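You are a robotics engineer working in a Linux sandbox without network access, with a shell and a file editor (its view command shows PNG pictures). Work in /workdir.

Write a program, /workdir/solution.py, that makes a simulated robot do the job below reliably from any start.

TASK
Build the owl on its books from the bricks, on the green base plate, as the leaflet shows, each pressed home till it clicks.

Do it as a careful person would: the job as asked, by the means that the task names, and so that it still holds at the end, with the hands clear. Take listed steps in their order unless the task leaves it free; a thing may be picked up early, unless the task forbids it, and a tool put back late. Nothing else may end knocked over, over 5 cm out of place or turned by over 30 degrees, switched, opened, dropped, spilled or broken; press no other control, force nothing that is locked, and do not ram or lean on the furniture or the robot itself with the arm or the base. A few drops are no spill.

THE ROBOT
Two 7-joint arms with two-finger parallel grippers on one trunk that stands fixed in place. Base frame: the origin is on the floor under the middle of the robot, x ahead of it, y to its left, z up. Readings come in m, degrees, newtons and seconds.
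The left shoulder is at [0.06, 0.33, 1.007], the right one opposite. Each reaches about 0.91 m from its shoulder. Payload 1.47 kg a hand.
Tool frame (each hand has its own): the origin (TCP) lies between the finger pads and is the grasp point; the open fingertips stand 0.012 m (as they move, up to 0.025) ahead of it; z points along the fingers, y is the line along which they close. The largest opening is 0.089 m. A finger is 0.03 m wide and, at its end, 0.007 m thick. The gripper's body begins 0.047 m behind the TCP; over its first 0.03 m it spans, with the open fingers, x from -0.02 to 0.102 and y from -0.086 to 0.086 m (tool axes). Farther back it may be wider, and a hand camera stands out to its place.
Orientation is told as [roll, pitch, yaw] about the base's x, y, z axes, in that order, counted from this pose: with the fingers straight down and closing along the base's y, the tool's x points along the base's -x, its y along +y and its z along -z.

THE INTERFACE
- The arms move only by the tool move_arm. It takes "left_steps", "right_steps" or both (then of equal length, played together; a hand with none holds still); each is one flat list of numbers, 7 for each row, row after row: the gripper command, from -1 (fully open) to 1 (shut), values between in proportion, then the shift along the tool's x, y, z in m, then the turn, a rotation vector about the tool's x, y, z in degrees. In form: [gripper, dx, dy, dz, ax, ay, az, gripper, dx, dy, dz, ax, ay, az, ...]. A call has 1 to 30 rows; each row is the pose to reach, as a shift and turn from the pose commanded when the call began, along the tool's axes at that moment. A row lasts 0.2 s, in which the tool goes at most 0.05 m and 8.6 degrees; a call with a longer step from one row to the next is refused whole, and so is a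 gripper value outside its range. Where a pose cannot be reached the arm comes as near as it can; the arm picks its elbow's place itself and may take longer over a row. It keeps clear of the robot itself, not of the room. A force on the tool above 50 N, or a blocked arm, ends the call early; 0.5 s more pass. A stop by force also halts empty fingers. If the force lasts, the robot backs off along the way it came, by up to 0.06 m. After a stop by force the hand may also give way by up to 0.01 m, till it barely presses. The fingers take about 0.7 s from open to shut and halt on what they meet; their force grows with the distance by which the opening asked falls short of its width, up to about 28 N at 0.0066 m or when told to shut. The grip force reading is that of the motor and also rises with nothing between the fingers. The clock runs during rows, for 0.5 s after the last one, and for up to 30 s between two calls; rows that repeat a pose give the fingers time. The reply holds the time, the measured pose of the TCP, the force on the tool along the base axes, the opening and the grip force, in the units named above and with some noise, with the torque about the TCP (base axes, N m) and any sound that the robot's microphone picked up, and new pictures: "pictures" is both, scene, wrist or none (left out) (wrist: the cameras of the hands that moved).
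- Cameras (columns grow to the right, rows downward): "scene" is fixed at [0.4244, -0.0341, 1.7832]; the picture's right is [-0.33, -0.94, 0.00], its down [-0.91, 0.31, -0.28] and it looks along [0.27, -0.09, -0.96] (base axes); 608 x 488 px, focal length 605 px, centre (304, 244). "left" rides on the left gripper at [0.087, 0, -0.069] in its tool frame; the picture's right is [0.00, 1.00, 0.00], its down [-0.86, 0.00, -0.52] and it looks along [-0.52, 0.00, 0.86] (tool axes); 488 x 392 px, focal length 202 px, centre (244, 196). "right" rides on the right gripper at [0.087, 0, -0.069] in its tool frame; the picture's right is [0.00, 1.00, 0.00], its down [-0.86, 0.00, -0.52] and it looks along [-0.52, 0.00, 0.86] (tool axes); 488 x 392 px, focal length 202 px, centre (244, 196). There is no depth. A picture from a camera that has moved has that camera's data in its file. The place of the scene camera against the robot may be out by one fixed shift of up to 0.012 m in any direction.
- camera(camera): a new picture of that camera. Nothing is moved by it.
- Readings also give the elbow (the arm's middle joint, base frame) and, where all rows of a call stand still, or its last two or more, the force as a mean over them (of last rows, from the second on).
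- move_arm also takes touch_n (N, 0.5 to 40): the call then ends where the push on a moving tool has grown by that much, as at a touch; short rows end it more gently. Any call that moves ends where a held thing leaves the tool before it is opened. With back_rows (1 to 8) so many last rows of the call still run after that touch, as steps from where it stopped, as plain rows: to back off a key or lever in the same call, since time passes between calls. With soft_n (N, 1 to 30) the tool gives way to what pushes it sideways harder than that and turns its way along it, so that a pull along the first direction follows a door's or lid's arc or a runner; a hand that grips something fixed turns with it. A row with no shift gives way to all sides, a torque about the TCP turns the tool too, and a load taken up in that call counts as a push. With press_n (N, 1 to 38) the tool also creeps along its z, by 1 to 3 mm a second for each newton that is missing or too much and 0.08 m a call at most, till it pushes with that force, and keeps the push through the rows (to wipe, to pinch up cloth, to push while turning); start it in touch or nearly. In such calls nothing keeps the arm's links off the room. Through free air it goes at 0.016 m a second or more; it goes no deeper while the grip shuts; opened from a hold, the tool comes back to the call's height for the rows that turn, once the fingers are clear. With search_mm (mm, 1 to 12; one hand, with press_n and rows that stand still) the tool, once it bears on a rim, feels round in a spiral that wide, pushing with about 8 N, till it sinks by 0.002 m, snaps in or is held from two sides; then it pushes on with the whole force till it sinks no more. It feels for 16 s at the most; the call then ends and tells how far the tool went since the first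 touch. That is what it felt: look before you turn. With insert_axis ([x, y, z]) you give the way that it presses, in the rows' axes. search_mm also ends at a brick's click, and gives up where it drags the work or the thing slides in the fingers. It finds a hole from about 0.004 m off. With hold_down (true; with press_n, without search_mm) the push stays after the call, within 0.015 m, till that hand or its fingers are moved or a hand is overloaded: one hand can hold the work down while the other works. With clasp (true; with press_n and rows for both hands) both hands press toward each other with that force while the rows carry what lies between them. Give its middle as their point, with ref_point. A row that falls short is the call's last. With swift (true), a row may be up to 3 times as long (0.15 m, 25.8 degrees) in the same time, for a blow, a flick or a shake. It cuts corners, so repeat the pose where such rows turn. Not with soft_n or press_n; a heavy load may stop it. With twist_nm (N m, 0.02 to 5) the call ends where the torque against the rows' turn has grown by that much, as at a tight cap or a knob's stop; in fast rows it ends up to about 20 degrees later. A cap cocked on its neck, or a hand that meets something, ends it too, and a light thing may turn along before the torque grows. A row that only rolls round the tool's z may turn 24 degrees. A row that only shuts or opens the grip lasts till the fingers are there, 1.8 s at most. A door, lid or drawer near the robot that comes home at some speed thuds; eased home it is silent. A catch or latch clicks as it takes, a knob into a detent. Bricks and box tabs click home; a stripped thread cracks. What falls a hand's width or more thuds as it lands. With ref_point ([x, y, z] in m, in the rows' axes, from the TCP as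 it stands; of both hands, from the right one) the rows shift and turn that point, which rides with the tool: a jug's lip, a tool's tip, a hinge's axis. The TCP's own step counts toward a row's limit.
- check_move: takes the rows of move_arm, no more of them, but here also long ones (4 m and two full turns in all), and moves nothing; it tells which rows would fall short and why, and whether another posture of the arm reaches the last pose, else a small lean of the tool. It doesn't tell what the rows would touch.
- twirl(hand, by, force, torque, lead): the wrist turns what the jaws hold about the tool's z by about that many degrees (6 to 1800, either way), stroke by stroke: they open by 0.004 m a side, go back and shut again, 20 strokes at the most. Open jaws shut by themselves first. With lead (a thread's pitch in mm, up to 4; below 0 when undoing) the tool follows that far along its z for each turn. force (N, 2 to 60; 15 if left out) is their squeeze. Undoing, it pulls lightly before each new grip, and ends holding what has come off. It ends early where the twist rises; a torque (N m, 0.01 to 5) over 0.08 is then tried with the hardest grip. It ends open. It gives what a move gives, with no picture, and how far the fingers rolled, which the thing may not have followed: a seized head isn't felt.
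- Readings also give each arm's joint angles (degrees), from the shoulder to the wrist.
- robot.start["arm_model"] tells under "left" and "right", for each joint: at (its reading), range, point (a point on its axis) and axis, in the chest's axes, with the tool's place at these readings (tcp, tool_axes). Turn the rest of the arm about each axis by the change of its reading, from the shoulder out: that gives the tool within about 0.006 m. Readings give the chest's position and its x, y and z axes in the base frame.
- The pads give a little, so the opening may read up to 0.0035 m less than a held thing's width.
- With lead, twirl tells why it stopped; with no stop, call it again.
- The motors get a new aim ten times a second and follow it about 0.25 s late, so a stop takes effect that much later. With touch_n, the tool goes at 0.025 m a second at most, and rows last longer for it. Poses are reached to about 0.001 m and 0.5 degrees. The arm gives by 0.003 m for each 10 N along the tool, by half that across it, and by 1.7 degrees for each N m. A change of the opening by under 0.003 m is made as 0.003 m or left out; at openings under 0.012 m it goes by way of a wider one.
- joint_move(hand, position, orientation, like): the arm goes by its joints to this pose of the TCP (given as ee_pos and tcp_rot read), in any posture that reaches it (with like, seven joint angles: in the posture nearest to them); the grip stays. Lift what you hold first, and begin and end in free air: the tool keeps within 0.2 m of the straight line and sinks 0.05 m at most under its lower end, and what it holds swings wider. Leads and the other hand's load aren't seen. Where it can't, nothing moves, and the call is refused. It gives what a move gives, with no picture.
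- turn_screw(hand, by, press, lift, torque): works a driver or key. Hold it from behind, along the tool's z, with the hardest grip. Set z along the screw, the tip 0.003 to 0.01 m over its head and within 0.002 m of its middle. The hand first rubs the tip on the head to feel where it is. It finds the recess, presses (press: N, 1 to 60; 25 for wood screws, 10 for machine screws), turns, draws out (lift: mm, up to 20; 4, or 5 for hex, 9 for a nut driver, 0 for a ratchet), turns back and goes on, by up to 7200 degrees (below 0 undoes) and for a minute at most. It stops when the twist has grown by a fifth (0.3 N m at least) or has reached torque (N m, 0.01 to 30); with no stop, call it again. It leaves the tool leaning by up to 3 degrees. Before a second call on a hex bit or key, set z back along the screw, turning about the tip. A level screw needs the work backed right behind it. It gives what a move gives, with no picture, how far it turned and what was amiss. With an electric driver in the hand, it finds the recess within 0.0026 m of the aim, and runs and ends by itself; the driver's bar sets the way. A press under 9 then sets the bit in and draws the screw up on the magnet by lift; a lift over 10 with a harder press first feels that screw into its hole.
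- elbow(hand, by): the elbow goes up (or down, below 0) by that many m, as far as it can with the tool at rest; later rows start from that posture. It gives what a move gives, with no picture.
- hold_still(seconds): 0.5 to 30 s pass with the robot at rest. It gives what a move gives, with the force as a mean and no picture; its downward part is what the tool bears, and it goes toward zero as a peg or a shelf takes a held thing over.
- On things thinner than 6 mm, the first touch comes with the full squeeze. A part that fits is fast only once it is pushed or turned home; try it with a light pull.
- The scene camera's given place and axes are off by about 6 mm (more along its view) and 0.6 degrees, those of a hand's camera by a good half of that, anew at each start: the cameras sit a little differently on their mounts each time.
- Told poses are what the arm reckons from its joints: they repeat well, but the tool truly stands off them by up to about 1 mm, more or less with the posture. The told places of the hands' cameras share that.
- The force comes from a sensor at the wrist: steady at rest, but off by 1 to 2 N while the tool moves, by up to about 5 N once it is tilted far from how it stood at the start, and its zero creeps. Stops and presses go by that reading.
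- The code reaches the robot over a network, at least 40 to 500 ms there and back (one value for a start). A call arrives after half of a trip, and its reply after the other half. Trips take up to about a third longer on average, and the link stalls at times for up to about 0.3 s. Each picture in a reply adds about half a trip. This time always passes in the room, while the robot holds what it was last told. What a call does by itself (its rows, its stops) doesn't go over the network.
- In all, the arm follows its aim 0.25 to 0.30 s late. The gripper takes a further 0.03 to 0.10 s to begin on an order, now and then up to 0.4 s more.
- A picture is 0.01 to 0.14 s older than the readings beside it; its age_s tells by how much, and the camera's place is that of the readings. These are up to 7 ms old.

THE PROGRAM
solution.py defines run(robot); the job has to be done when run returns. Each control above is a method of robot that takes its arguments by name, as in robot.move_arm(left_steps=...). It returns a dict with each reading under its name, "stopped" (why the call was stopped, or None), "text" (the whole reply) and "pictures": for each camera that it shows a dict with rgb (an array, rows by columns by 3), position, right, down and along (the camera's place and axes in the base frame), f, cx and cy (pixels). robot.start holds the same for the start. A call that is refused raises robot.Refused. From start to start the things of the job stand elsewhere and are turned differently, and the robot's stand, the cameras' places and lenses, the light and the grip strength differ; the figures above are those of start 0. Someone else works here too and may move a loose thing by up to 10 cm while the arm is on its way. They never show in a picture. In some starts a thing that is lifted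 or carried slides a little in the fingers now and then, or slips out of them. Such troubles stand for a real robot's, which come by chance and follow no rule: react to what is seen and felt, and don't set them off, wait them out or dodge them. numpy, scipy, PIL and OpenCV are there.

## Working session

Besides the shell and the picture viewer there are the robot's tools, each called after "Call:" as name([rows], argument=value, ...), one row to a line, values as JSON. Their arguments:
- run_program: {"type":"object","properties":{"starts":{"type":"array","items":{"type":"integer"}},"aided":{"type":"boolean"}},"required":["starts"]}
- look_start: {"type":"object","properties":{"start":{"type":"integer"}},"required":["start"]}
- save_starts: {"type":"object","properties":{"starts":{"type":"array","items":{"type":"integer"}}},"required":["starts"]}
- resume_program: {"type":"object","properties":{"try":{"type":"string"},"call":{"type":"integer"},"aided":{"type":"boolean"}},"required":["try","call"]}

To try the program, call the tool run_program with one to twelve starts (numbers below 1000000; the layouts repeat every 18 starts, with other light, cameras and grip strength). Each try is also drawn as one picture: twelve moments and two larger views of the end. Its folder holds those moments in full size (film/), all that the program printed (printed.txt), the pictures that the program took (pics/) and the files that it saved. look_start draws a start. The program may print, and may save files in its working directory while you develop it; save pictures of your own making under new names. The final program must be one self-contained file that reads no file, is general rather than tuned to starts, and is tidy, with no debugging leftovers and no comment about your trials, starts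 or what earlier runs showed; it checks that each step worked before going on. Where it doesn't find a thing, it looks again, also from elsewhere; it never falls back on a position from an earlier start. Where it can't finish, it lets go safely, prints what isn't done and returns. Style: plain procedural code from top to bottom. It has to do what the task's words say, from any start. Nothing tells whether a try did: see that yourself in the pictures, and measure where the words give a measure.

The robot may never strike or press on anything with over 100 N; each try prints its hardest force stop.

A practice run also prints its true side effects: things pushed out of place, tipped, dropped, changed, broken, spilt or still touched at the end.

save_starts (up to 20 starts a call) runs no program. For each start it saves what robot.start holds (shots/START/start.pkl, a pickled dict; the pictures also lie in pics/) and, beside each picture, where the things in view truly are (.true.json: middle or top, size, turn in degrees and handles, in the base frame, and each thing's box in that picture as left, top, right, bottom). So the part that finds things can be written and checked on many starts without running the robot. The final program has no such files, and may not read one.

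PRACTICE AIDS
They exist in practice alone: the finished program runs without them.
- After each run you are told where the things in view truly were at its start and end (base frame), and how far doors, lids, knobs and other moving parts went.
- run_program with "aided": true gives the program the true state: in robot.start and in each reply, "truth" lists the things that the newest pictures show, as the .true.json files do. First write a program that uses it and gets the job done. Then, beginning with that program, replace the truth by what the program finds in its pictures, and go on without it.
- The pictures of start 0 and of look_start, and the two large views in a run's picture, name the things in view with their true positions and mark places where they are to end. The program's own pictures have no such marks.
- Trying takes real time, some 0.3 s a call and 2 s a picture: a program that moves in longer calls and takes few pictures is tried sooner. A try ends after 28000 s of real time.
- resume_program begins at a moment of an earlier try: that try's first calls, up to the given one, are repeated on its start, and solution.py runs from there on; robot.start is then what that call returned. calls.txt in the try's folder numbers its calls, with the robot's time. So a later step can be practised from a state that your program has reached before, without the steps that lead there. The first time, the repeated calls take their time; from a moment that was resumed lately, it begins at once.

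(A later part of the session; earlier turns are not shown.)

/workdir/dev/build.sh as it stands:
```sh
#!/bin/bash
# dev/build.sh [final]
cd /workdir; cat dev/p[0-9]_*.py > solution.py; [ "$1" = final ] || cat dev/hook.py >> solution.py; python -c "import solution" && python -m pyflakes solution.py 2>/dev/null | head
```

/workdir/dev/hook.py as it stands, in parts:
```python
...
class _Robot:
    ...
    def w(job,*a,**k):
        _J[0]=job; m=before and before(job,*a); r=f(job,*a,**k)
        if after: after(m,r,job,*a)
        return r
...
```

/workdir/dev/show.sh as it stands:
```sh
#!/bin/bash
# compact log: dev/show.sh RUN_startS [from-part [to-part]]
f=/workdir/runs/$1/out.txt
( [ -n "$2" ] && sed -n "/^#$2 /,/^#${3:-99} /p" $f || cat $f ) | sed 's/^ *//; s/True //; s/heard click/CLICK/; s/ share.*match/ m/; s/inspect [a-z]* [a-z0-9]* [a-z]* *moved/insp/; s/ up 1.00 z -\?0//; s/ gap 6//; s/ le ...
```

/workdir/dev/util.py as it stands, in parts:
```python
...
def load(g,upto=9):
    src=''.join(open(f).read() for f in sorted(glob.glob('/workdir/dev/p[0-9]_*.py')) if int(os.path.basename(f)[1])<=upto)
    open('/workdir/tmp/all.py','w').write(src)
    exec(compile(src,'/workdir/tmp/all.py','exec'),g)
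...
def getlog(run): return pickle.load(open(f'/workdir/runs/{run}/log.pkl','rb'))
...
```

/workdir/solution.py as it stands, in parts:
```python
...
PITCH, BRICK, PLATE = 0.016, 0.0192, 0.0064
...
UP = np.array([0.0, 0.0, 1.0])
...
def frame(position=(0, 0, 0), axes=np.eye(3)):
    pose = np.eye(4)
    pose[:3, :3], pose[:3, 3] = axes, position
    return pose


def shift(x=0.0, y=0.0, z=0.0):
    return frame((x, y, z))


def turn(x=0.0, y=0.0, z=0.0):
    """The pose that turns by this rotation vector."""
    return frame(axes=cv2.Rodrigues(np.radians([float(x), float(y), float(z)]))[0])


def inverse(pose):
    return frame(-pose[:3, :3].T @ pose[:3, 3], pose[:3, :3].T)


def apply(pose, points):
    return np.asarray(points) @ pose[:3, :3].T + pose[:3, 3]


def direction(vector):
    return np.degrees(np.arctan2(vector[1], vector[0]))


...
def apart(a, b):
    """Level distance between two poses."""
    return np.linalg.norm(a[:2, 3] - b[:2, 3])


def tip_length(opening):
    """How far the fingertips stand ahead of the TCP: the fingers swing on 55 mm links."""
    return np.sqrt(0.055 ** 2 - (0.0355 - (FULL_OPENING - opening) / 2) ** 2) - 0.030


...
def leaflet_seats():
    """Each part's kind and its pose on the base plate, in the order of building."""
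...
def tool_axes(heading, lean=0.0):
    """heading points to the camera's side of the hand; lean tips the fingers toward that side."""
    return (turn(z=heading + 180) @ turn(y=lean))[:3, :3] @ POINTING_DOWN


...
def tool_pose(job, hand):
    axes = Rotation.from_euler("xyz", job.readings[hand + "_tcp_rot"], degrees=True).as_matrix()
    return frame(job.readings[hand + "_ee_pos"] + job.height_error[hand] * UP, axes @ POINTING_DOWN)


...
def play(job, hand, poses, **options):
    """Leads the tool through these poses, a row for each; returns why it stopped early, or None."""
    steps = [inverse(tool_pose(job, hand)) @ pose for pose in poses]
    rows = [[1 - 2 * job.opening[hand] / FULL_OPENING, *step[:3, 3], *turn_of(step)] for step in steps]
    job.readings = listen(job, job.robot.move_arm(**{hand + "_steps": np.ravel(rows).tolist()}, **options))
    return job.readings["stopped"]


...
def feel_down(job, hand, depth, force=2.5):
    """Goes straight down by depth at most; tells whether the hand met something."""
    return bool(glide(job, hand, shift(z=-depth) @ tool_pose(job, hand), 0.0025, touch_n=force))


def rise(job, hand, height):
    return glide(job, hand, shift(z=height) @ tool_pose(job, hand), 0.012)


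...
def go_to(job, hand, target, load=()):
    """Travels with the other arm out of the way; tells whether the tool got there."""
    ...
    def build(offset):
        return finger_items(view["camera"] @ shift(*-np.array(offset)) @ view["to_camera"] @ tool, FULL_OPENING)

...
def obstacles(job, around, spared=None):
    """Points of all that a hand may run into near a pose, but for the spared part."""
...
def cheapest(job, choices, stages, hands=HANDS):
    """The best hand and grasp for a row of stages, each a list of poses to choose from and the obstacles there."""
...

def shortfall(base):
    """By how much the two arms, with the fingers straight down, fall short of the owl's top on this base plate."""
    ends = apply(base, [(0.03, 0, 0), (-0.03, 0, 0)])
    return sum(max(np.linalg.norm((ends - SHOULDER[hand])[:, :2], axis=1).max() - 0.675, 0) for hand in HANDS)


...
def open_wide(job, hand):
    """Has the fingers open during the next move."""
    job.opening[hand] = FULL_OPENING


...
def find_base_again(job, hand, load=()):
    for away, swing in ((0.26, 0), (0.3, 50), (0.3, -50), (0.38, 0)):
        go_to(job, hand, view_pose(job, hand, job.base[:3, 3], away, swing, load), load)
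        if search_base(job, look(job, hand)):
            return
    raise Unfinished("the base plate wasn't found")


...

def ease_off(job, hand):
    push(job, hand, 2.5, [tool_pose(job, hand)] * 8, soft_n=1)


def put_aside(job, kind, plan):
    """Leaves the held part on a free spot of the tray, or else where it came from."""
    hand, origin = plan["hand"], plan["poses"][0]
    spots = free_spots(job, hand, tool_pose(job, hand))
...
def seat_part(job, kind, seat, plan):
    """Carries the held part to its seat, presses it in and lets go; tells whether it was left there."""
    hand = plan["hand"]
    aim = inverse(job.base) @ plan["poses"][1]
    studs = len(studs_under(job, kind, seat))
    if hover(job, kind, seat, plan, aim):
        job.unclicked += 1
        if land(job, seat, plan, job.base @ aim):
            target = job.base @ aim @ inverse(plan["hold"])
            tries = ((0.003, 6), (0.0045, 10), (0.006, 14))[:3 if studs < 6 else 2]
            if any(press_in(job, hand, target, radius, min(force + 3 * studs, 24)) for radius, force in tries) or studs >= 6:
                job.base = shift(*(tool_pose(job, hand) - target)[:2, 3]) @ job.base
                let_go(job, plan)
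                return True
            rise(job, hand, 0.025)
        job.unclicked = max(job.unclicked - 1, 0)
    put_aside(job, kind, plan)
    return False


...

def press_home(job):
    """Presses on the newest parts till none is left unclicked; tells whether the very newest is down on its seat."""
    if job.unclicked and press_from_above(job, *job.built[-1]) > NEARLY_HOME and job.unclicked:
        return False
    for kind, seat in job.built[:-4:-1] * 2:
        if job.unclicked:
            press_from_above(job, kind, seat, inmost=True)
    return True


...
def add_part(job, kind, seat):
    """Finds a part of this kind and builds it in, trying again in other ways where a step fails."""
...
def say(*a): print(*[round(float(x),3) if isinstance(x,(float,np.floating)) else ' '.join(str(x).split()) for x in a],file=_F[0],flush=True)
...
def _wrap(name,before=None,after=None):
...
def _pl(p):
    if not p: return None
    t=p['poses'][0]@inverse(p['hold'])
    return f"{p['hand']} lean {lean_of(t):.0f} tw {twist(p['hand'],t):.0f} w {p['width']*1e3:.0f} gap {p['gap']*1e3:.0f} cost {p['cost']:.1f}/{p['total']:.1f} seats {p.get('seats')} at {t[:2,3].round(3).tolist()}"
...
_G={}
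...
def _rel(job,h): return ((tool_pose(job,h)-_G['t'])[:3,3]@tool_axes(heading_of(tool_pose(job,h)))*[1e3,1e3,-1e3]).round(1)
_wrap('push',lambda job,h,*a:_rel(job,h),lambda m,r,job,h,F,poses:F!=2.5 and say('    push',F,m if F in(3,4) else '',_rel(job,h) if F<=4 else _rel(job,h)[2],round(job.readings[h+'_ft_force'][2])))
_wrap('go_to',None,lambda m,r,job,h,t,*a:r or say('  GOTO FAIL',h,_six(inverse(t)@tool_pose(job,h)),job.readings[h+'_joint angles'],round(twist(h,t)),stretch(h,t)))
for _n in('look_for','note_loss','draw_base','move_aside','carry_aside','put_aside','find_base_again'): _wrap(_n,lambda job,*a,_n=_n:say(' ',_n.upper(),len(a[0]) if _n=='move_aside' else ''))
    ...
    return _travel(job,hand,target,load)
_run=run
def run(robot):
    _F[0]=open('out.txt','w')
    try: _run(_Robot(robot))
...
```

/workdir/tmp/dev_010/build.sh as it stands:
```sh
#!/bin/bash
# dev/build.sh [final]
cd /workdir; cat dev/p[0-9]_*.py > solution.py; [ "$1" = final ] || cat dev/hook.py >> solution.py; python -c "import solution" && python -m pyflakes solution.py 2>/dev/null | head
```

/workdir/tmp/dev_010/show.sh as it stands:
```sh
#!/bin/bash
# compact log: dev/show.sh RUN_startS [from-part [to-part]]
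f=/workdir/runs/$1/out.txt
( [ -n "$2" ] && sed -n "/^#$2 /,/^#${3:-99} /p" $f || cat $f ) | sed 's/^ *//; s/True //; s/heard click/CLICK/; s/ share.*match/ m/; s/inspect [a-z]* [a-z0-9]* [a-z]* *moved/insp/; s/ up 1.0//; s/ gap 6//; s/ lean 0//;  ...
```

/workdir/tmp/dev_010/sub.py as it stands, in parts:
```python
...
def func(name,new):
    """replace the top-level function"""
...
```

View /workdir/tmp/m.png

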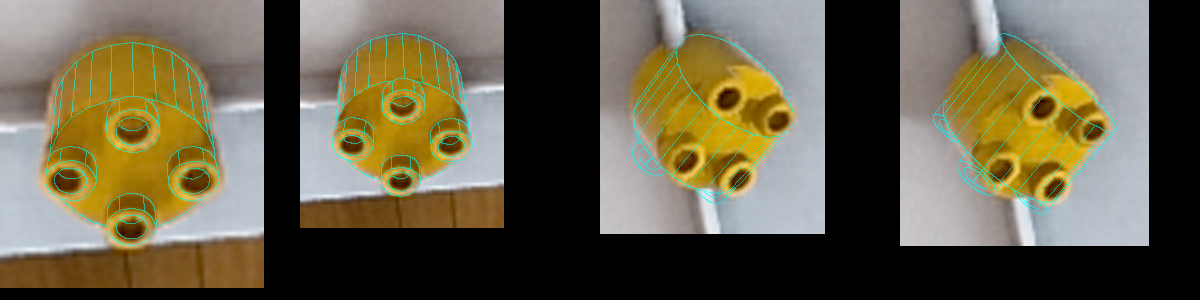

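```bash
cd /workdir; dev/show.sh 012_start48 13 17 | sed 's/ in press_from_above push//g; s/ in press_in push//g; s/heard //g' | cut -c1-1700
```

```text
#13 orange 2x3 plate call 291 t 1270 | pic 35 | insp 0.4 m 0.49 left tw 12 w 47 cost 0.9/2.2 at [0.64, 0.142] | take 47.6 [-0. -0.4 0. ] -0.2 | pic 36 | hold 0.395 [-0.2 -0.1 -0.2] [ 0. 0. -0.] | sight 0.446 0.997 [-0.2 -0.6 -0. 0. 0. 0.9] | push 4 [-0.1 -0.2 3.3] [ 0.2 -0.2 2.4] 4 | CLICK | push 9.9  0.2 8 | 
#14 brown 2x4 plate call 309 t 1334 | pic 37 | insp 0.3 m 0.49 left tw 1 w 63 cost 1.2/1.4 at [0.697, 0.18] | take 63.6 [ 0. 0.3 -0. ] -0.3 | pic 38 | hold 0.51 [0. 0.1 0. ] [ 0. 0. -0.] | sight 0.342 1.0 [-0.3 -0.3 0. 0. 0. 0.4] | pop | push 4 [ 0.2 -0.2 3.4] [-1.4 -0.5 2.6] 4 | push 9.9  1.1 9 | CLICK | push 14.4  -0.0 15 | push 18.0  -0.4 18 | push 18.0  -0.4 17 | TOP PRESS brown 2x4 plate 1 | push 9.0  -0.2 9 | push 16.5  -0.3 17 | push 24.0  -0.3 23 | push 30.0  -0.4 30 | push 30.0  -0.4 29 | pop in press_from_above rise | TOP PRESS brown 2x4 plate 2 | CLICK | push 9.0  -0.1 9 | push 16.5  -0.3 15 | push 24.0  -0.4 24 | push 30.0  -0.4 30 | push 30.0  -0.4 30 | pop in press_from_above rise | TOP PRESS orange 2x3 plate 2 | TOP PRESS brown slope 2 | TOP PRESS brown 2x4 plate 2 | CLICK | push 9.0  -0.1 9 | push 16.5  -0.2 16 | push 24.0  -0.4 23 | push 30.0  -0.5 30 | push 30.0  -0.7 31 | TOP PRESS orange 2x3 plate 1 | TOP PRESS brown slope 1 | 
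#15 yellow round brick UNCLICKED call 355 t 1528 | pic 39 | insp 0.6 m 0.43 right tw -42 w 31 cost 0.0/0.1 at [0.534, -0.184] | take 31.6 [-0. -0.2 0. ] 0.7 | pic 40 | hold 0.295 [-0.3 0.2 -0.3] [0. 0. 0.2] | sight 0.307 0.995 [-1.1 1. 0. 0. 0. 0.1] | push 4 [0.2 0.4 3.3] [0.3 0.3 2.8] 5 | push 9.9  2.6 9 | push 14.4  0.4 14 | push 18.0  0.3 16 | push 18.0  0.2 18 | CLICK | TOP PRESS yellow round brick 1 | push 9.0  -0.4 9 | push 16.5  -0.7 16 | pop | push 24.0  -0.8 24 | pop | push 30.0  -1.4 29 | TOP PRESS yellow round brick 3 | pop in press_from_above feel_down | CLICK | push 9.0  0.8 8 | push 16.5  0.2 16 | push 24.0  -0.0 23 | CLICK, click | push 30.0  -0.5 31 | TOP PRESS brown 2x4 plate 1 | TOP PRESS orange 2x3 plate 1 | TOP PRESS yellow round brick 1 | pop, click in press_from_above feel_down | push 9.0  -0.0 9 | push 16.5  -0.3 16 | push 24.0  -0.3 24 | push 30.0  -0.3 30 | push 30.0  -0.3 30 | TOP PRESS brown 2x4 plate 1 | TOP PRESS orange 2x3 plate 1 | 
#16 yellow round brick UNCLICKED call 399 t 1706 | pic 41 | insp 0.6 m 0.42 right tw -24 w 31 cost 0.0/0.1 at [0.498, -0.383] | take 31.6 [ 0. -0.1 -0. ] 0.5 | pic 42 | hold 0.245 [-0.2 0.1 -0.2] [ 0. -0. -0.1] | sight 0.298 0.995 [0.6 1. 0. 0. 0. 0.4] | push 4 [2.3 0. 4.3] [0.2 0.4 3. ] 3 | push 9.9  2.7 9 | CLICK | push 14.4  -0.2 14 | push 18.0  -0.2 16 | push 18.0  -0.2 18 | TOP PRESS yellow round brick 1 | push 9.0  -0.3 8 | push 16.5  -0.4 17 | push 24.0  -0.4 24 | push 30.0  -0.5 30 | push 30.0  -0.5 30 | TOP PRESS yellow round brick 1 | push 9.0  -0.3 9 | push 16.5  -0.4 17 | push 24.0  -0.4 24 | push 30.0  -0.4 30 | push 30.0  -0.4 30 | TOP PRESS yellow round brick 1 | push 9.0  -0.4 9 | push 16.5  -0.4 16 | push 24.0  -0.5 23 | push 30.0  -0.5 30 | push 30.0  -0.5 30 | TOP PRESS brown 2x4 plate 1 | TOP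 PRESS yellow round brick 1 | push 9.0  -0.4 9 | push 16.5  -0.4 16 | push 24.0  -0.5 24 | push 30.0  -0.5 30 | push 30.0  -0.5 30 | TOP PRESS yellow round brick 1 | push 9.0  -0.4 8 | push 16.5  -0.4 18 | push 24.0  -0.5 23 | push 30.0  -0.5 31 | push 30.0  -0.5 29 | TOP PRESS brown 2x4 plate 1 | 
#17 brown 2x4 plate UNCLICKED call 459 t 1919 | 
```

```bash
cd /workdir && cat dev/p3_arm.py
```

```text
# ---------------------------------------------------------------- moving the arms

def tool_axes(heading, lean=0.0):
    """heading points to the camera's side of the hand; lean tips the fingers toward that side."""
    return (turn(z=heading + 180) @ turn(y=lean))[:3, :3] @ POINTING_DOWN


def heading_of(tool):
    return direction([-tool[1, 1], tool[0, 1]])


def lean_of(tool):
    return np.degrees(np.arcsin(np.clip(tool[2, 0], -1, 1)))


def shoulder_to_wrist(hand, tool):
    return tool[:3, 3] - WRIST_TO_TCP * tool[:3, 2] - SHOULDER[hand]


def twist(hand, tool):
    """About how far the last joint stands from the middle of its range."""
    return wrap(heading_of(tool) - direction(shoulder_to_wrist(hand, tool)))


def stretch(hand, tool):
    """The distance that upper arm and forearm have to span."""
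    span = shoulder_to_wrist(hand, tool) @ tool[:3, :3]
    return np.hypot(span[2], np.hypot(span[0], span[1]) - WRIST_OFFSET)


def reaches(hand, tool, spare=0.0):
    return 0.2 < stretch(hand, tool) < LONGEST_STRETCH - spare and abs(twist(hand, tool)) < 145 - 500 * spare


def tool_pose(job, hand):
    axes = Rotation.from_euler("xyz", job.readings[hand + "_tcp_rot"], degrees=True).as_matrix()
    return frame(job.readings[hand + "_ee_pos"] + job.height_error[hand] * UP, axes @ POINTING_DOWN)


def listen(job, reply):
    """Keeps count of the parts on the owl that have yet to click; one that comes loose again pops."""
    heard = str(reply.get("heard"))
    job.unclicked = max(job.unclicked + heard.count("pop") - heard.count("click"), 0)
    return reply


def play(job, hand, poses, **options):
    """Leads the tool through these poses, a row for each; returns why it stopped early, or None."""
    steps = [inverse(tool_pose(job, hand)) @ pose for pose in poses]
    rows = [[1 - 2 * job.opening[hand] / FULL_OPENING, *step[:3, 3], *turn_of(step)] for step in steps]
    job.readings = listen(job, job.robot.move_arm(**{hand + "_steps": np.ravel(rows).tolist()}, **options))
    return job.readings["stopped"]


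def line(start, end, step):
    """Poses on the straight way from start to end."""
    swing = turn_of(inverse(start) @ end)
    way = end[:3, 3] - start[:3, 3]
    count = int(max(np.linalg.norm(way) / step, np.linalg.norm(swing) / 7)) + 1
    return [shift(*way * share) @ start @ turn(*swing * share) for share in np.arange(1, count + 1) / count]


def follow(job, hand, poses, **options):
    for first in range(0, len(poses), 26):
        rows = poses[first:first + 26]
        stopped = play(job, hand, (line(tool_pose(job, hand), rows[0], 0.04) + rows[1:] + rows[-1:] * 2)[:30], **options)
        if stopped:
            return stopped
    return None


def glide(job, hand, target, step=0.015, **options):
    return follow(job, hand, line(tool_pose(job, hand), target, step), **options)


def settle(job, hand, target, times=1):
    """Takes out the small error that is left after a move."""
    for _ in range(times):
        if 0.35 * MM < np.linalg.norm((tool_pose(job, hand) - target)[:3, 3]) < 0.008:
            play(job, hand, [target] * 2)


def set_opening(job, hand, opening):
    """Moves the fingers and returns the opening that they come to."""
    job.opening[hand] = min(opening, FULL_OPENING)
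    play(job, hand, [tool_pose(job, hand)] * 3)
    return job.readings[hand + "_width"]


def feel_down(job, hand, depth, force=2.5):
    """Goes straight down by depth at most; tells whether the hand met something."""
    return bool(glide(job, hand, shift(z=-depth) @ tool_pose(job, hand), 0.0025, touch_n=force))


def rise(job, hand, height):
    return glide(job, hand, shift(z=height) @ tool_pose(job, hand), 0.012)


def push(job, hand, force, poses, **options):
    """Pushes straight down with this force while the tool goes through the poses."""
    return play(job, hand, poses, press_n=force, insert_axis=(-tool_pose(job, hand)[2, :3]).tolist(), **options)


@lru_cache(maxsize=None)
def hand_blocks(width, gap=0.0):
    """The low and the high corners of boxes that hold the hand while each finger closes by gap to this width."""
    inner, outer, tip = width / 2, width / 2 + gap, tip_length(width)
    body = max(outer + 0.046, 0.068)
    blocks = [((-0.016, inner, tip - 0.037), (0.016, outer + 0.007, tip)),
              ((-0.016, -outer - 0.007, tip - 0.037), (0.016, -inner, tip)),
              ((-0.016, inner, tip - 0.037), (0.016, outer + 0.014, tip - 0.008)),
              ((-0.016, -outer - 0.014, tip - 0.037), (0.016, -inner, tip - 0.008)),
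              ((-0.023, -outer - 0.035, -0.047), (0.023, outer + 0.035, tip - 0.032)),
              ((-0.027, -body, -0.11), (0.027, body, -0.043)),
              ((0.0, -0.06, -0.11), (0.107, 0.06, -0.043)),
              ((0.0, -0.06, -0.13), (0.12, 0.06, -0.06)),
              ((-0.05, -0.065, -0.22), (0.065, 0.065, -0.075))]
    return np.array(blocks).transpose(1, 0, 2)


@lru_cache(maxsize=None)
def hand_points(width):
    """Points all over the hand, in the tool's axes."""
    return np.array([point for corners in zip(*hand_blocks(width)) for point in product(*np.linspace(*corners, 4).T)])


def backdrop(job, points):
    """How high the leaflet and its neighbours behind the tray may reach at these points."""
    return job.tray[2, 3] + np.minimum(2 * (apply(inverse(job.tray), points)[:, 0] - TRAY_HALF[0] - 0.035), 0.3)


def lift_needed(job, points):
    """How far these points have to rise to pass over the loose parts, the owl and the leaflet."""
    floor = job.tray[2, 3]
    heights = np.maximum(backdrop(job, points), floor + 0.036)
    for kind, seat in job.built[-1:]:
        near = np.linalg.norm(points[:, :2] - job.base[:2, 3], axis=1) < 0.085
        heights[near] = np.maximum(heights[near], floor + seat[2, 3] + KINDS[kind][4] + 0.018)
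    return np.max(heights - points[:, 2])


def travel(job, hand, target, load=()):
    """Goes up, across as low as is safe, and down to target. load holds points of a carried part, in tool axes."""
    start = tool_pose(job, hand)
    bulk = np.vstack([hand_points(job.opening[hand] or job.readings[hand + "_width"]), np.reshape(load, (-1, 3))])
    last_joint = job.readings[hand + "_joint angles"][6] * SIDE[hand]
    ends = np.array([[*pose[:3, 3], direction(shoulder_to_wrist(hand, pose)) + turned, lean_of(pose)] for pose, turned in
                     ((start, last_joint + wrap(twist(hand, start) - last_joint)), (target, twist(hand, target)))])
    change = ends[1] - ends[0]
    count = int(max(np.linalg.norm(change[:3]) / 0.03, np.linalg.norm(change[3:]) / 6.5)) + 2
    way = [frame(row[:3], tool_axes(*row[3:])) for row in np.linspace(*ends, count)]
    safe = np.array([pose[2, 3] + lift_needed(job, apply(pose, bulk)) for pose in way])
    if not len(load):
        safe = np.maximum(safe, [pose[2, 3] for pose in way])
    safe = np.max([safe, np.r_[safe[1:], 0], np.r_[0, safe[:-1]]], axis=0)
    safe = np.minimum(np.maximum.accumulate(safe), np.maximum.accumulate(safe[::-1])[::-1])
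    poses = [start]
    for pose in [shift(z=height - pose[2, 3]) @ pose for pose, height in zip(way, safe)] + [target]:
        leg = line(poses[-1], pose, 0.04)
        poses += leg + leg[-1:] * int(pose[2, 3] > poses[-1][2, 3] + 0.02)
    return follow(job, hand, poses[1:])


def elbow_swing(job, hand):
    return abs(job.readings[hand + "_joint angles"][2])


def park(job, hand, load=()):
    """Takes the arm out to its side, and puts its elbow back up if that has wandered."""
    rest = frame([0.3, 0.6 * SIDE[hand], 1.08], tool_axes(50 * SIDE[hand]))
    for _ in range(3):
        if np.linalg.norm((tool_pose(job, hand) - rest)[:3, 3]) > 0.02:
            travel(job, hand, rest, load)
    if elbow_swing(job, hand) > 25:
        with suppress(job.robot.Refused):
            job.readings = listen(job, job.robot.joint_move(hand=hand, position=rest[:3, 3].tolist(),
                                                            orientation=[0, 0, -130 * SIDE[hand]], like=RESTING_JOINTS))


def other(hand):
    return HANDS[hand == "left"]


def go_to(job, hand, target, load=()):
    """Travels with the other arm out of the way; tells whether the tool got there."""
    park(job, other(hand))
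    job.working = hand
    for afresh in (elbow_swing(job, hand) > 65, True):
        if afresh:
            park(job, hand, load)
        stopped = travel(job, hand, target, load)
        error = inverse(tool_pose(job, hand)) @ target
        if not stopped and np.linalg.norm(error[:3, 3]) < 0.01 and np.linalg.norm(turn_of(error)) < 5:
            return True
        if not reaches(hand, target) or stopped and len(load):
            break
    return False
```

```bash
cd /workdir && cat > tmp/pops.py <<'E'
import glob,re,sys
import numpy as np
ends={}
for f in sorted(glob.glob(f'runs/{sys.argv[1]}/out.txt')):
    L=[l.strip() for l in open(f)]; n=-1; ev={}
    for i,l in enumerate(L):
        if l.startswith('#'): n=int(l[1:].split()[0]); first=True; ph='carry'
        if l.startswith('heard'):
            nx=next((x for x in L[i+1:] if not x.startswith('heard')),'')
            ev.setdefault(n,[]).append(''.join(w[0] for w in re.findall('pop|click|thud',l))+'@'+(nx.split()[1] if nx.startswith('push') and ('push' in l or ' in ' not in l) and 'ease' not in l else l.split(' in ')[-1].split()[-2] if ' in ' in l else '?'))
        if l.startswith('TOP') or l.startswith('top'): ev.setdefault(n,[]).append(l[0])
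        m=re.match(r'push [34](?:\.0)? \[(.*)\] \[(.*)\]',l)
        if m and first: first=False; ends.setdefault(n,[]).append(list(map(float,m[2].split())))
    print(f[5:-8], ' '.join(f"#{n}:{','.join(e[:9])}" for n,e in ev.items() if sum(x.split('@')[0].count('c') for x in e if '@' in x)!=1 or any(x[0]=='p' for x in e))[:330])
for n,e in ends.items(): e=np.array(e); print(n,len(e),e.mean(0).round(1),e.std(0).round(1),'z>3.3:',(e[:,2]>3.3).sum(),end=' | ')
E
python tmp/pops.py '01[012]*'
```

```text
010_start1 #12:p@4,c@18.0,c@?
010_start10 #12:p@9.9,cc@18.0
010_start11 #12:p@14.4,cc@18.0 #16:p@9.9,T,c@20,ppt@38,p@38,T,T,T,c@?
010_start13 #7:cp@ease_off,T,c@10 #11:p@9.9,c@14.4,c@18.0,p@ease_off,T,c@? #12:p@4,cc@18.0,p@let_go,T,c@?
010_start14 
010_start15 #7:c@14.4,p@ease_off,T,c@? #12:p@4,cc@18.0
010_start16 #3:p@take_hold,c@4,c@14.4 #11:c@14.4,p@ease_off,T,c@? #12:p@4,c@18.0,c@18.0 #18:pcc@3.0 #19:p@3.0,cc@4.95
010_start4 #7:c@14.4,p@ease_off,T,c@10
010_start5 
010_start7 
010_start8 
010_start9 #12:p@14.4,cc@18.0
011_start11 #12:p@4,p@9.9,cc@18.0,T,T,T,c@9.0,t,t
011_start14 
011_start18 
011_start20 
011_start21 
011_start24 #7:c@14.4,p@ease_off,T,c@9.0
011_start30 #3:c@14.4,p@ease_off,T,c@9.0
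011_start8 
012_start36 
012_start38 #7:c@14.4,p@ease_off,T,c@9.0 #18:c@7.2,pc@ease_off
012_start42 
012_start44 #12:p@14.4,cc@18.0,t,t,t
012_start47 #4:p@take_hold,c@4.0,T,T,T,c@9.0 #9:cp@4,c@20.0,p@ease_off,T,c@6.0 #12:p@14.4,cc@18.0,t,t,t
012_start48 #12:p@4,cc@18.0,t,t,t #14:p@4,c@14.4,T,p@press_from_above,T,c@9.0,p@press_from_above,T,T #15:c@?,T,p@24.0,p@30.0,T,p@press_from_above,c@9.0,cc@30.0,T #17:c@24.0,T,pp@press_from_above,T,c@11.4,p@press_from_above,T,T,T #18:c@3.0,c@3.0,T,p@15.0,T,p@press_from_above,T,cc@11.4,T #19:p@travel,c@7.2,c@9.0,T,p@15.0,T,T,c@4.5,c@12.0
012_start50 #12:c@14.4,t,p@9.0,T,c@9.0,t
012_start55 #12:p@4,cc@18.0,t,t,t
012_start57 #9:cpc@4.0 #12:p@4,cc@18.0,t,t,t,pc@9.0
012_start61 #4:c@4.0,p@let_go,T,c@6.0
012_start64 #12:p@4,cc@18.0,t,t,t
012_start70 #10:c@14.4,p@ease_off,T,c@9.0 #12:p@4,cc@18.0,t,t,t
0 31 [-0.4 -0.8  2.8] [1.1 0.6 0.3] z>3.3: 1 | 1 29 [ 0.1 -0.7  2.9] [1.2 0.7 0.2] z>3.3: 0 | 2 28 [-0.3 -0.8  3.2] [0.8 0.5 0.3] z>3.3: 7 | 3 27 [ 0.2 -0.8  2.9] [1.  0.5 0.4] z>3.3: 3 | 4 26 [-0.1 -0.6  0.4] [0.9 0.8 0.6] z>3.3: 0 | 5 26 [-0.3 -0.5  0.6] [0.8 0.6 0.8] z>3.3: 0 | 6 25 [-0.  -0.8  3.2] [0.8 0.6 0.5] z>3.3: 6 | 7 24 [-0.1 -0.6  2.9] [0.8 0.8 0.4] z>3.3: 1 | 8 24 [ 0.2 -0.9  0.2] [0.8 0.6 0.5] z>3.3: 0 | 9 24 [-0.2 -0.6  0.7] [1.  0.7 0.8] z>3.3: 0 | 10 24 [-0.  -0.3  2.8] [0.6 0.6 0.4] z>3.3: 1 | 11 24 [-0.2 -0.2  2.9] [0.8 0.7 0.4] z>3.3: 3 | 12 23 [-0.6 -0.5  2.8] [0.6 0.8 0.4] z>3.3: 2 | 13 23 [-0.2 -0.5  2.7] [0.7 0.5 0.4] z>3.3: 2 | 14 23 [-0.  -0.4  2.7] [0.6 0.5 0.3] z>3.3: 2 | 15 23 [ 0.1 -0.2  2.6] [0.3 0.5 0.3] z>3.3: 0 | 16 22 [-0.2  0.1  2.8] [0.6 0.5 0.7] z>3.3: 2 | 17 21 [-0.3 -0.4  3.1] [0.6 0.3 0.3] z>3.3: 6 | 18 21 [-0.2 -0.5  1. ] [0.3 0.6 0.8] z>3.3: 0 | 19 21 [0.  0.4 1.7] [0.6 0.4 0.9] z>3.3: 0 | 
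```

```bash
cd /workdir && ls runs/012_start48/film | tail -4; python - <<'E'
import sys; sys.path.insert(0,'dev'); from util import *
L=getlog('012_start48')
for i in (36,38,39,40,41,42,43):
    T=L[i]['truth']; b=[t for t in T if 'base' in t['name']]
    if not b: print(i,'nobase'); continue
    b=b[0]; a=np.radians(b.get('yaw',b.get('turn',0)) or 0)
    if i==36: print(b)
E
```

```text
08_974s.png
09_1141s.png
10_1407s.png
11_1639s.png
{'name': 'green base plate', 'centre': [0.51, -0.019, 0.75], 'size': [0.128, 0.096, 0.011], 'yaw': 159.0, 'tilt': 0, 'foot_top_z': [0.745, 0.755]}
```

```bash
cd /workdir && cat > tmp/t.py <<'E'
import sys; sys.path.insert(0,'dev'); from util import *
run,idx=sys.argv[1].split(':'); L=getlog(run)
for i in map(int,idx.split(',')):
    T=L[i]['truth']; b=[t for t in T if 'base' in t['name']]
    if not b: print(i,'nobase'); continue
    b=b[0]; a=np.radians(b['yaw']); R=np.array([[np.cos(a),np.sin(a),0],[-np.sin(a),np.cos(a),0],[0,0,1]]); o=[]
    for t in T:
        d=R@(np.array(t['centre'])-b['centre'])*1e3
        if abs(d[0])<60 and abs(d[1])<50 and d[2]>50: o.append(f"{t['name'][:3]}{'S' if 'slop' in t['name'] else ''} {d[0]:.0f},{d[1]:.0f},{d[2]:.0f}"+(f" T{t['tilt']}" if t['tilt'] else ''))
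    print(i,L[i]['tag'],'; '.join(o))
E
python tmp/t.py 012_start48:36,38,39,40,41,42,44,46,48
```

```text
36 look b13 bro 0,0,58; bro 32,0,77; whi 0,0,96; bro -32,0,77; broS -32,-0,96; whi 0,0,77; broS 32,0,96; ora 30,7,140 T1
38 look b14 bro 0,0,58; bro 32,-0,77; whi 0,0,96; bro -32,0,77 T1; broS -32,0,96 T1; whi 0,0,77; broS 32,-0,96; ora 0,9,109; bro 1,-31,145
39 look b15 bro 0,0,58; bro 32,-1,77 T1; whi 0,-1,96 T1; bro -32,-1,78 T2; broS -33,-1,97 T2; whi 0,-1,77 T1; broS 32,-1,96 T1; ora 0,8,109 T1; bro 1,-1,116 T1
40 look b15 bro 0,0,58; bro 32,-1,77 T1; whi 0,-1,96 T1; bro -32,-1,78 T2; broS -33,-1,97 T2; whi 0,-1,77 T1; broS 32,-1,96 T1; ora 0,8,109 T1; bro 1,-1,116 T1
41 look b16 bro 0,0,58; bro 32,-0,77 T1; whi 0,0,96 T1; bro -32,0,77 T2; broS -33,-1,97 T2; whi 0,0,77 T1; broS 32,-0,96 T1; ora 0,9,109 T1; bro 0,0,115 T1
42 look b16 bro 0,0,58; bro 32,-0,77 T1; whi 0,0,96 T1; bro -32,0,77 T2; broS -33,-1,97 T2; whi 0,0,77 T1; broS 32,-0,96 T1; ora 0,9,109 T1; bro 0,0,115 T1
44 look b17 bro 0,0,58; bro 32,-0,77 T1; whi 0,0,96 T1; bro -32,0,77 T2; broS -33,-1,97 T2; whi 0,0,77 T1; broS 33,0,96 T1; ora 0,9,109 T1; bro 1,0,115 T1
46 look b18 bro 0,0,58; bro 33,0,77 T3; whi 0,-1,96; bro -32,-1,77 T2; broS -32,-2,97 T2; whi 0,0,77 T1; broS 33,-1,96 T3; ora -1,7,109 T1; bro 0,-1,116 T1
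48 look b19 bro 0,0,58; bro 33,-0,77 T3; whi 2,-0,97 T4; bro -32,-0,77 T2; broS -33,-1,97 T2; whi 1,0,78 T3; broS 34,0,96 T3; ora 3,7,110 T4; bro 3,0,116 T4
```

View /workdir/runs/012_start48/film/11_1639s.png

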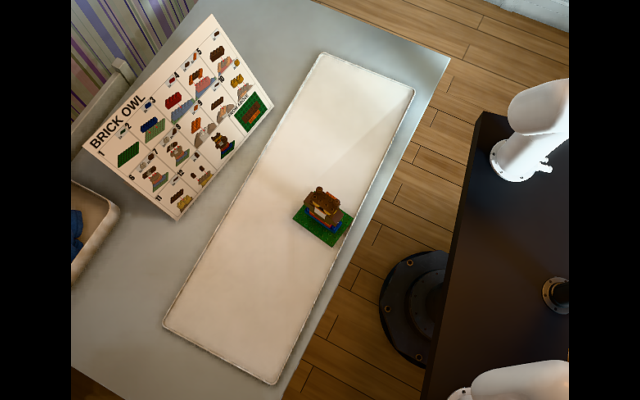

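```bash
cd /workdir; sed -n 1,75p dev/p1_model.py; grep -n "slope" dev/p1_model.py; cat dev/sub.py
```

```text
"""Builds the leaflet's brick owl on the green base plate.

Things are found by drawing their models into the hand cameras' pictures and fitting the drawings.
Poses are 4x4 matrices in the base frame; lengths are in metres and angles in degrees.
"""
from contextlib import suppress
from functools import lru_cache
from itertools import product
from types import SimpleNamespace

import cv2
import numpy as np
from scipy import sparse
from scipy.spatial import ConvexHull
from scipy.spatial.transform import Rotation

# ---------------------------------------------------------------- the bricks and the leaflet

MM = 0.001
PITCH, BRICK, PLATE = 0.016, 0.0192, 0.0064
STUD_HEIGHT, STUD_RADIUS, BORE_RADIUS = 0.00425, 0.0046, 0.0029
SIDE_PLAY, SLOPE_LIP = 0.0003, 0.0034
TRAY_HALF = np.array([0.153, 0.440])
TRAY_FLOOR, RIM_HEIGHT, RIM_WIDTH = 0.005, 0.007, 0.004

# Hue, half its range, and the weakest and strongest chroma, with the tray as white.
COLOURS = {"red": (2, 19, 0.25, 2), "orange": (25, 11, 0.4, 2), "yellow": (45, 13, 0.25, 2),
           "brown": (30, 15, 0.0, 0.53), "green": (120, 60, 0.1, 2), "blue": (230, 35, 0.13, 2)}

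# The share of a picture's edges that the drawing of a part explains when it is sure.
GOOD_MATCH = 0.27

# A table's usual height, for the first look, and the points on each half of the tray that a hand looks at.
TABLE_HEIGHT = 0.75
VIEWPOINTS = ((0.05, 0.2), (0.05, 0.36), (-0.06, 0.41))

# Colour, shape, studs along the part's x and y, height. A slope falls toward its +x.
KINDS = {
    "base plate": ("green", "box", 8, 6, PLATE),
    "blue 2x3 brick": ("blue", "box", 3, 2, BRICK),
    "red 2x4 brick": ("red", "box", 4, 2, BRICK),
    "orange 1x3 plate": ("orange", "box", 1, 3, PLATE),
    "orange 2x3 plate": ("orange", "box", 2, 3, PLATE),
    "brown 2x2 plate": ("brown", "box", 2, 2, PLATE),
    "brown 2x4 plate": ("brown", "box", 4, 2, PLATE),
    "brown 2x2 brick": ("brown", "box", 2, 2, BRICK),
    "brown 2x4 brick": ("brown", "box", 4, 2, BRICK),
    "brown slope": ("brown", "slope", 2, 2, BRICK),
    "brown round brick": ("brown", "round", 1, 1, BRICK),
    "white 2x2 brick": ("white", "box", 2, 2, BRICK),
    "yellow round brick": ("yellow", "round", 2, 2, BRICK),
}

# Leaflet steps 2 to 12, one layer each: kind, middle (in studs from the base plate's middle), turn.
# The owl faces the base plate's -y.
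LAYERS = [
    [("blue 2x3 brick", -1.5, 0, 0), ("blue 2x3 brick", 1.5, 0, 0)],
    [("red 2x4 brick", 0, 0, 0)],
    [("brown 2x2 plate", 0, 0, 0), ("orange 1x3 plate", -1.5, -0.5, 0), ("orange 1x3 plate", 1.5, -0.5, 0)],
    [("brown 2x4 brick", 0, 0, 0)],
    [("white 2x2 brick", 0, 0, 0), ("brown 2x2 brick", -2, 0, 0), ("brown 2x2 brick", 2, 0, 0)],
    [("white 2x2 brick", 0, 0, 0), ("brown slope", -2, 0, 180), ("brown slope", 2, 0, 0)],
    [("orange 2x3 plate", 0, -0.5, 0)],
    [("brown 2x4 plate", 0, 0, 0)],
    [("yellow round brick", -1, 0, 0), ("yellow round brick", 1, 0, 0)],
    [("brown 2x4 plate", 0, 0, 0)],
    [("brown round brick", -1.5, -0.5, 0), ("brown round brick", 1.5, -0.5, 0)],
]

# ---------------------------------------------------------------- the robot

HANDS = ("left", "right")
SIDE = {"left": 1, "right": -1}
SHOULDER = {hand: np.array([0.06, 0.33 * SIDE[hand], 1.007]) for hand in HANDS}
POINTING_DOWN = np.diag([-1.0, 1.0, -1.0])
37:# Colour, shape, studs along the part's x and y, height. A slope falls toward its +x.
48:    "brown slope": ("brown", "slope", 2, 2, BRICK),
62:    [("white 2x2 brick", 0, 0, 0), ("brown slope", -2, 0, 180), ("brown slope", 2, 0, 0)],
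160:    cells = list(product(range(1 if shape == "slope" else nx), range(ny)))
163:    elif shape == "slope":
185:    if shape == "slope":
import glob
def sub(a,b):
    fs=[f for f in sorted(glob.glob('/workdir/dev/p[0-9]_*.py'))+['/workdir/dev/hook.py'] if a in open(f).read()]
    assert len(fs)==1 and open(fs[0]).read().count(a)==1,(fs,a[:80])
    s=open(fs[0]).read(); open(fs[0],'w').write(s.replace(a,b))
def func(name,new):
    """replace the top-level function"""
    import re
    for f in sorted(glob.glob('/workdir/dev/p[0-9]_*.py')):
        s=open(f).read(); m=re.search(r'^def '+name+r'\(.*?(?=^\n\n\S|\Z)',s,re.S|re.M)
        if m:
            t=s[:m.start()]+new.strip('\n')+'\n'+s[m.end():] if new.strip() else s[:m.start()].rstrip('\n')+'\n'+s[m.end():]
            open(f,'w').write(t); return
    raise KeyError(name)
```

```bash
cd /workdir && cp -r dev tmp/dev_012 && cat > tmp/e.py <<'E'
import sys; sys.path.insert(0,'dev'); from sub import *
func('push','''
def push(job, hand, force, poses, way=-UP, **options):
    """Pushes with this force, down unless told otherwise, while the tool goes through the poses."""
    return play(job, hand, poses, press_n=force, insert_axis=(way @ tool_pose(job, hand)[:3, :3]).tolist(), **options)
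''')
func('ease_off','''
def ease_off(job, hand):
    """Lets the push down in steps, so that the hand doesn't spring back and pull."""
    for force in np.arange(min(job.readings[hand + "_ft_force"][2], 30) - 4, 3.5, -4):
        push(job, hand, force, [tool_pose(job, hand)] * 3, soft_n=1)
    push(job, hand, 2.5, [tool_pose(job, hand)] * 6, soft_n=1)
''')
sub('''            tries = ((0.003, 6), (0.0045, 10), (0.006, 14))[:3 if studs < 6 else 2]''',
'''            tries = ((0.0016, 6), (0.003, 8), (0.0045, 10), (0.006, 14))[slice(4) if studs < 6 else slice(3)]''')
sub('''def shortfall(base):''','''def plan_wing_press(job, pose):
    """A way to set the edge of the shut fingertips just over the slanted face of the slope at pose."""
    choices = []
    for inward, side, down in product((20, 10, 0, -6), (1, -1), (0.006, 0.009, 0.012)):
        axes = tool_axes(direction(-side * pose[:, 0]), side * inward)
        tool = frame(apply(pose, [down, 0, BRICK - down + 0.005]), axes) @ shift(-0.015 * side, 0, -tip_length(0))
        choices.append({"hold": inverse(tool) @ pose, "width": 0.0, "gap": 0.0, "cost": 300 * down - inward / 20})
    return cheapest(job, choices, [([pose], obstacles(job, pose))])


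def shortfall(base):''')
sub('''def press_home(job):''','''def press_wing(job, seat):
    """Presses on the slanted face of a slope whose studs are covered, toward the studs that bear the wing."""
    pose = job.base @ seat
    plan = plan_wing_press(job, pose)
    if plan is None:
        return
    hand = plan["hand"]
    job.opening[hand] = 0.0
    if go_to(job, hand, shift(z=0.012) @ pose @ inverse(plan["hold"])) and feel_down(job, hand, 0.022, 1.5):
        first = tool_pose(job, hand)
        for force in (3, 5, 7, 10):
            if job.unclicked and apart(tool_pose(job, hand), first) < 0.003:
                push(job, hand, force, [tool_pose(job, hand)] * 3, (pose @ turn(y=25))[:3, :3] @ -UP, soft_n=1)
    rise(job, hand, 0.03)


def press_home(job):''')
sub("lambda m,r,job,h,F,poses:F!=2.5 and say(","lambda m,r,job,h,F,poses,*a:not _G.get('ease') and say(")
sub("_wrap('go_to'","_wrap('ease_off',lambda *a:_G.update(ease=1),lambda *a:_G.update(ease=0))\n_wrap('plan_wing_press',None,lambda m,r,job,p:(say('  WING',job.unclicked,_pl(r)),r and _G.update(t=p@inverse(r['hold']))))\n_wrap('go_to'")
sub("_run=run\n","_run=run\n#RESUME\n")
E
python tmp/e.py && grep -n "^UP" dev/*.py | head -2
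cat > dev/resume.py <<'E'
# python dev/resume.py RUN_startS CALL body.py : builds a solution.py that restores job at that add_part call and runs body (default: go on building)
import sys,pickle,base64,os
os.system('/workdir/dev/build.sh'); S=pickle.load(open(f'/workdir/runs/{sys.argv[1]}/states.pkl','rb'))
body=open(sys.argv[3]).read() if len(sys.argv)>3 and not sys.argv[3].isdigit() else f"for kind,seat in leaflet_seats()[len(job.built):][:{sys.argv[3] if len(sys.argv)>3 else 20}]: add_part(job,kind,seat)"
code=f'''def _run(robot):
    import base64
    job=SimpleNamespace(robot=robot,readings=robot.start,**dict(dict(unheard=0),**pickle.loads(base64.b64decode({base64.b64encode(S[int(sys.argv[2])])!r})))); _J[0]=job; _N[0]={sys.argv[2]}
'''+''.join('    '+l+'\n' for l in body.splitlines())
s=open('/workdir/solution.py').read(); open('/workdir/solution.py','w').write(s.replace('#RESUME\n',code))
E
cat > tmp/b.py <<'E'
press_wing(job,job.built[12][1]); say(job.unclicked)
press_wing(job,job.built[11][1]); say(job.unclicked)
open_wide(job,job.working); find_base_again(job,job.working)
E
python dev/resume.py 012_start48 355 tmp/b.py; sed -n 354,358p runs/012_start48/calls.txt | cut -c1-150
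```

```text
dev/p1_model.py:83:UP = np.array([0.0, 0.0, 1.0])
354 882.8 s move_arm
355 884.5 s move_arm
356 891.2 s move_arm
357 892.5 s move_arm
358 897.8 s move_arm
```

Call:
resume_program(try="012_start48", call=355, aided=true)

```text
start 48: the program ran to its end; ended at 934 s after 19 calls; force stops 0; side effects: none; picture: runs/013_start48/film.png
truly, at the start (base frame, m): green base plate middle [0.532, -0.024, 0.75], turned 158.0 degrees; blue two-by-three brick middle [0.507, -0.27, 0.756], turned 79.0 degrees; blue two-by-three brick middle [0.568, -0.437, 0.756], turned 140.0 degrees; red two-by-four brick middle [0.576, 0.227, 0.756], turned -86.0 degrees; orange one-by-three building plate middle [0.493, 0.098, 0.75], turned 39.0 degrees; brown two-by-two building plate middle [0.569, -0.301, 0.75], turned 85.0 degrees; orange one-by-three building plate middle [0.706, 0.327, 0.75], turned 30.0 degrees; brown two-by-four brick middle [0.608, -0.188, 0.756], turned 149.0 degrees; brown two-by-two brick middle [0.462, -0.212, 0.756], turned -156.0 degrees; white two-by-two brick middle [0.431, -0.403, 0.756], turned 147.0 degrees; brown two-by-two brick middle [0.582, -0.378, 0.756], turned 115.0 degrees; brown two-by-two sloped brick middle [0.523, 0.344, 0.756], turned -144.0 degrees; white two-by-two brick middle [0.631, -0.311, 0.756], turned -80.0 degrees; brown two-by-two sloped brick middle [0.571, 0.112, 0.756], turned 94.0 degrees; orange two-by-three building plate middle [0.64, 0.142, 0.75], turned 84.0 degrees; brown two-by-four building plate middle [0.696, 0.18, 0.75], turned 78.0 degrees
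truly, at the end (base frame, m): green base plate middle [0.51, -0.017, 0.75], turned 160.0 degrees; blue two-by-three brick middle [0.488, -0.008, 0.763], turned -20.0 degrees; blue two-by-three brick middle [0.533, -0.025, 0.763], turned 160.0 degrees; red two-by-four brick middle [0.51, -0.017, 0.782], turned -20.0 degrees; orange one-by-three building plate middle [0.485, -0.016, 0.795], turned -110.0 degrees; brown two-by-two building plate middle [0.51, -0.016, 0.795], turned 70.0 degrees; orange one-by-three building plate middle [0.53, -0.032, 0.795], turned 70.0 degrees; brown two-by-four brick middle [0.51, -0.016, 0.808], turned 160.0 degrees; brown two-by-two brick middle [0.48, -0.005, 0.827], turned -110.0 degrees; white two-by-two brick middle [0.51, -0.016, 0.846], turned 160.0 degrees; brown two-by-two brick middle [0.54, -0.027, 0.827], turned 70.0 degrees; brown two-by-two sloped brick middle [0.539, -0.027, 0.847], turned -20.0 degrees; white two-by-two brick middle [0.51, -0.016, 0.827], turned -110.0 degrees; brown two-by-two sloped brick middle [0.48, -0.005, 0.846], turned 160.0 degrees; orange two-by-three building plate middle [0.507, -0.024, 0.859], turned 70.0 degrees; brown two-by-four building plate middle [0.509, -0.016, 0.866], turned -20.0 degrees
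```

```bash
cd /workdir && dev/show.sh 013_start48; python tmp/t.py 013_start48:0
```

```text
WING 1 right lean -20 tw -44 w 0 gap 0 cost 0.8/1.0 seats None at [0.566, -0.038] | push 3 [ 0.6 -0.1 -3. ] [ 0.3 0.1 -3.1] 3 | push 5  -3.3 5 | push 7  -3.7 6 | CLICK | push 10  -3.8 9 | 0 | WING 0 left lean 20 tw 23 w 0 gap 0 cost 0.8/0.8 seats None at [0.453, 0.003] | 0 | FIND_BASE_AGAIN  | pic 0 | search_base FAIL None None [509.4 -17.5 744.9 0. 0. -20.3] | pic 1 | search_base FAIL None None [509.4 -17.5 744.9 0. 0. -20.3] | pic 2 | search_base 0.404 0.999 [508.7 -16.4 744.9 0. 0. -20.1] | 
END built 15 unclicked 0 calls 374 t 1245 | 
0 look b15 bro 0,-1,58; bro 32,-1,77 T1; whi 0,-1,96 T1; bro -32,-1,77 T2; broS -31,-1,97 T2; whi 0,-1,77 T1; broS 32,-1,96 T1; ora 0,8,109 T1; bro 1,-1,116 T1
```

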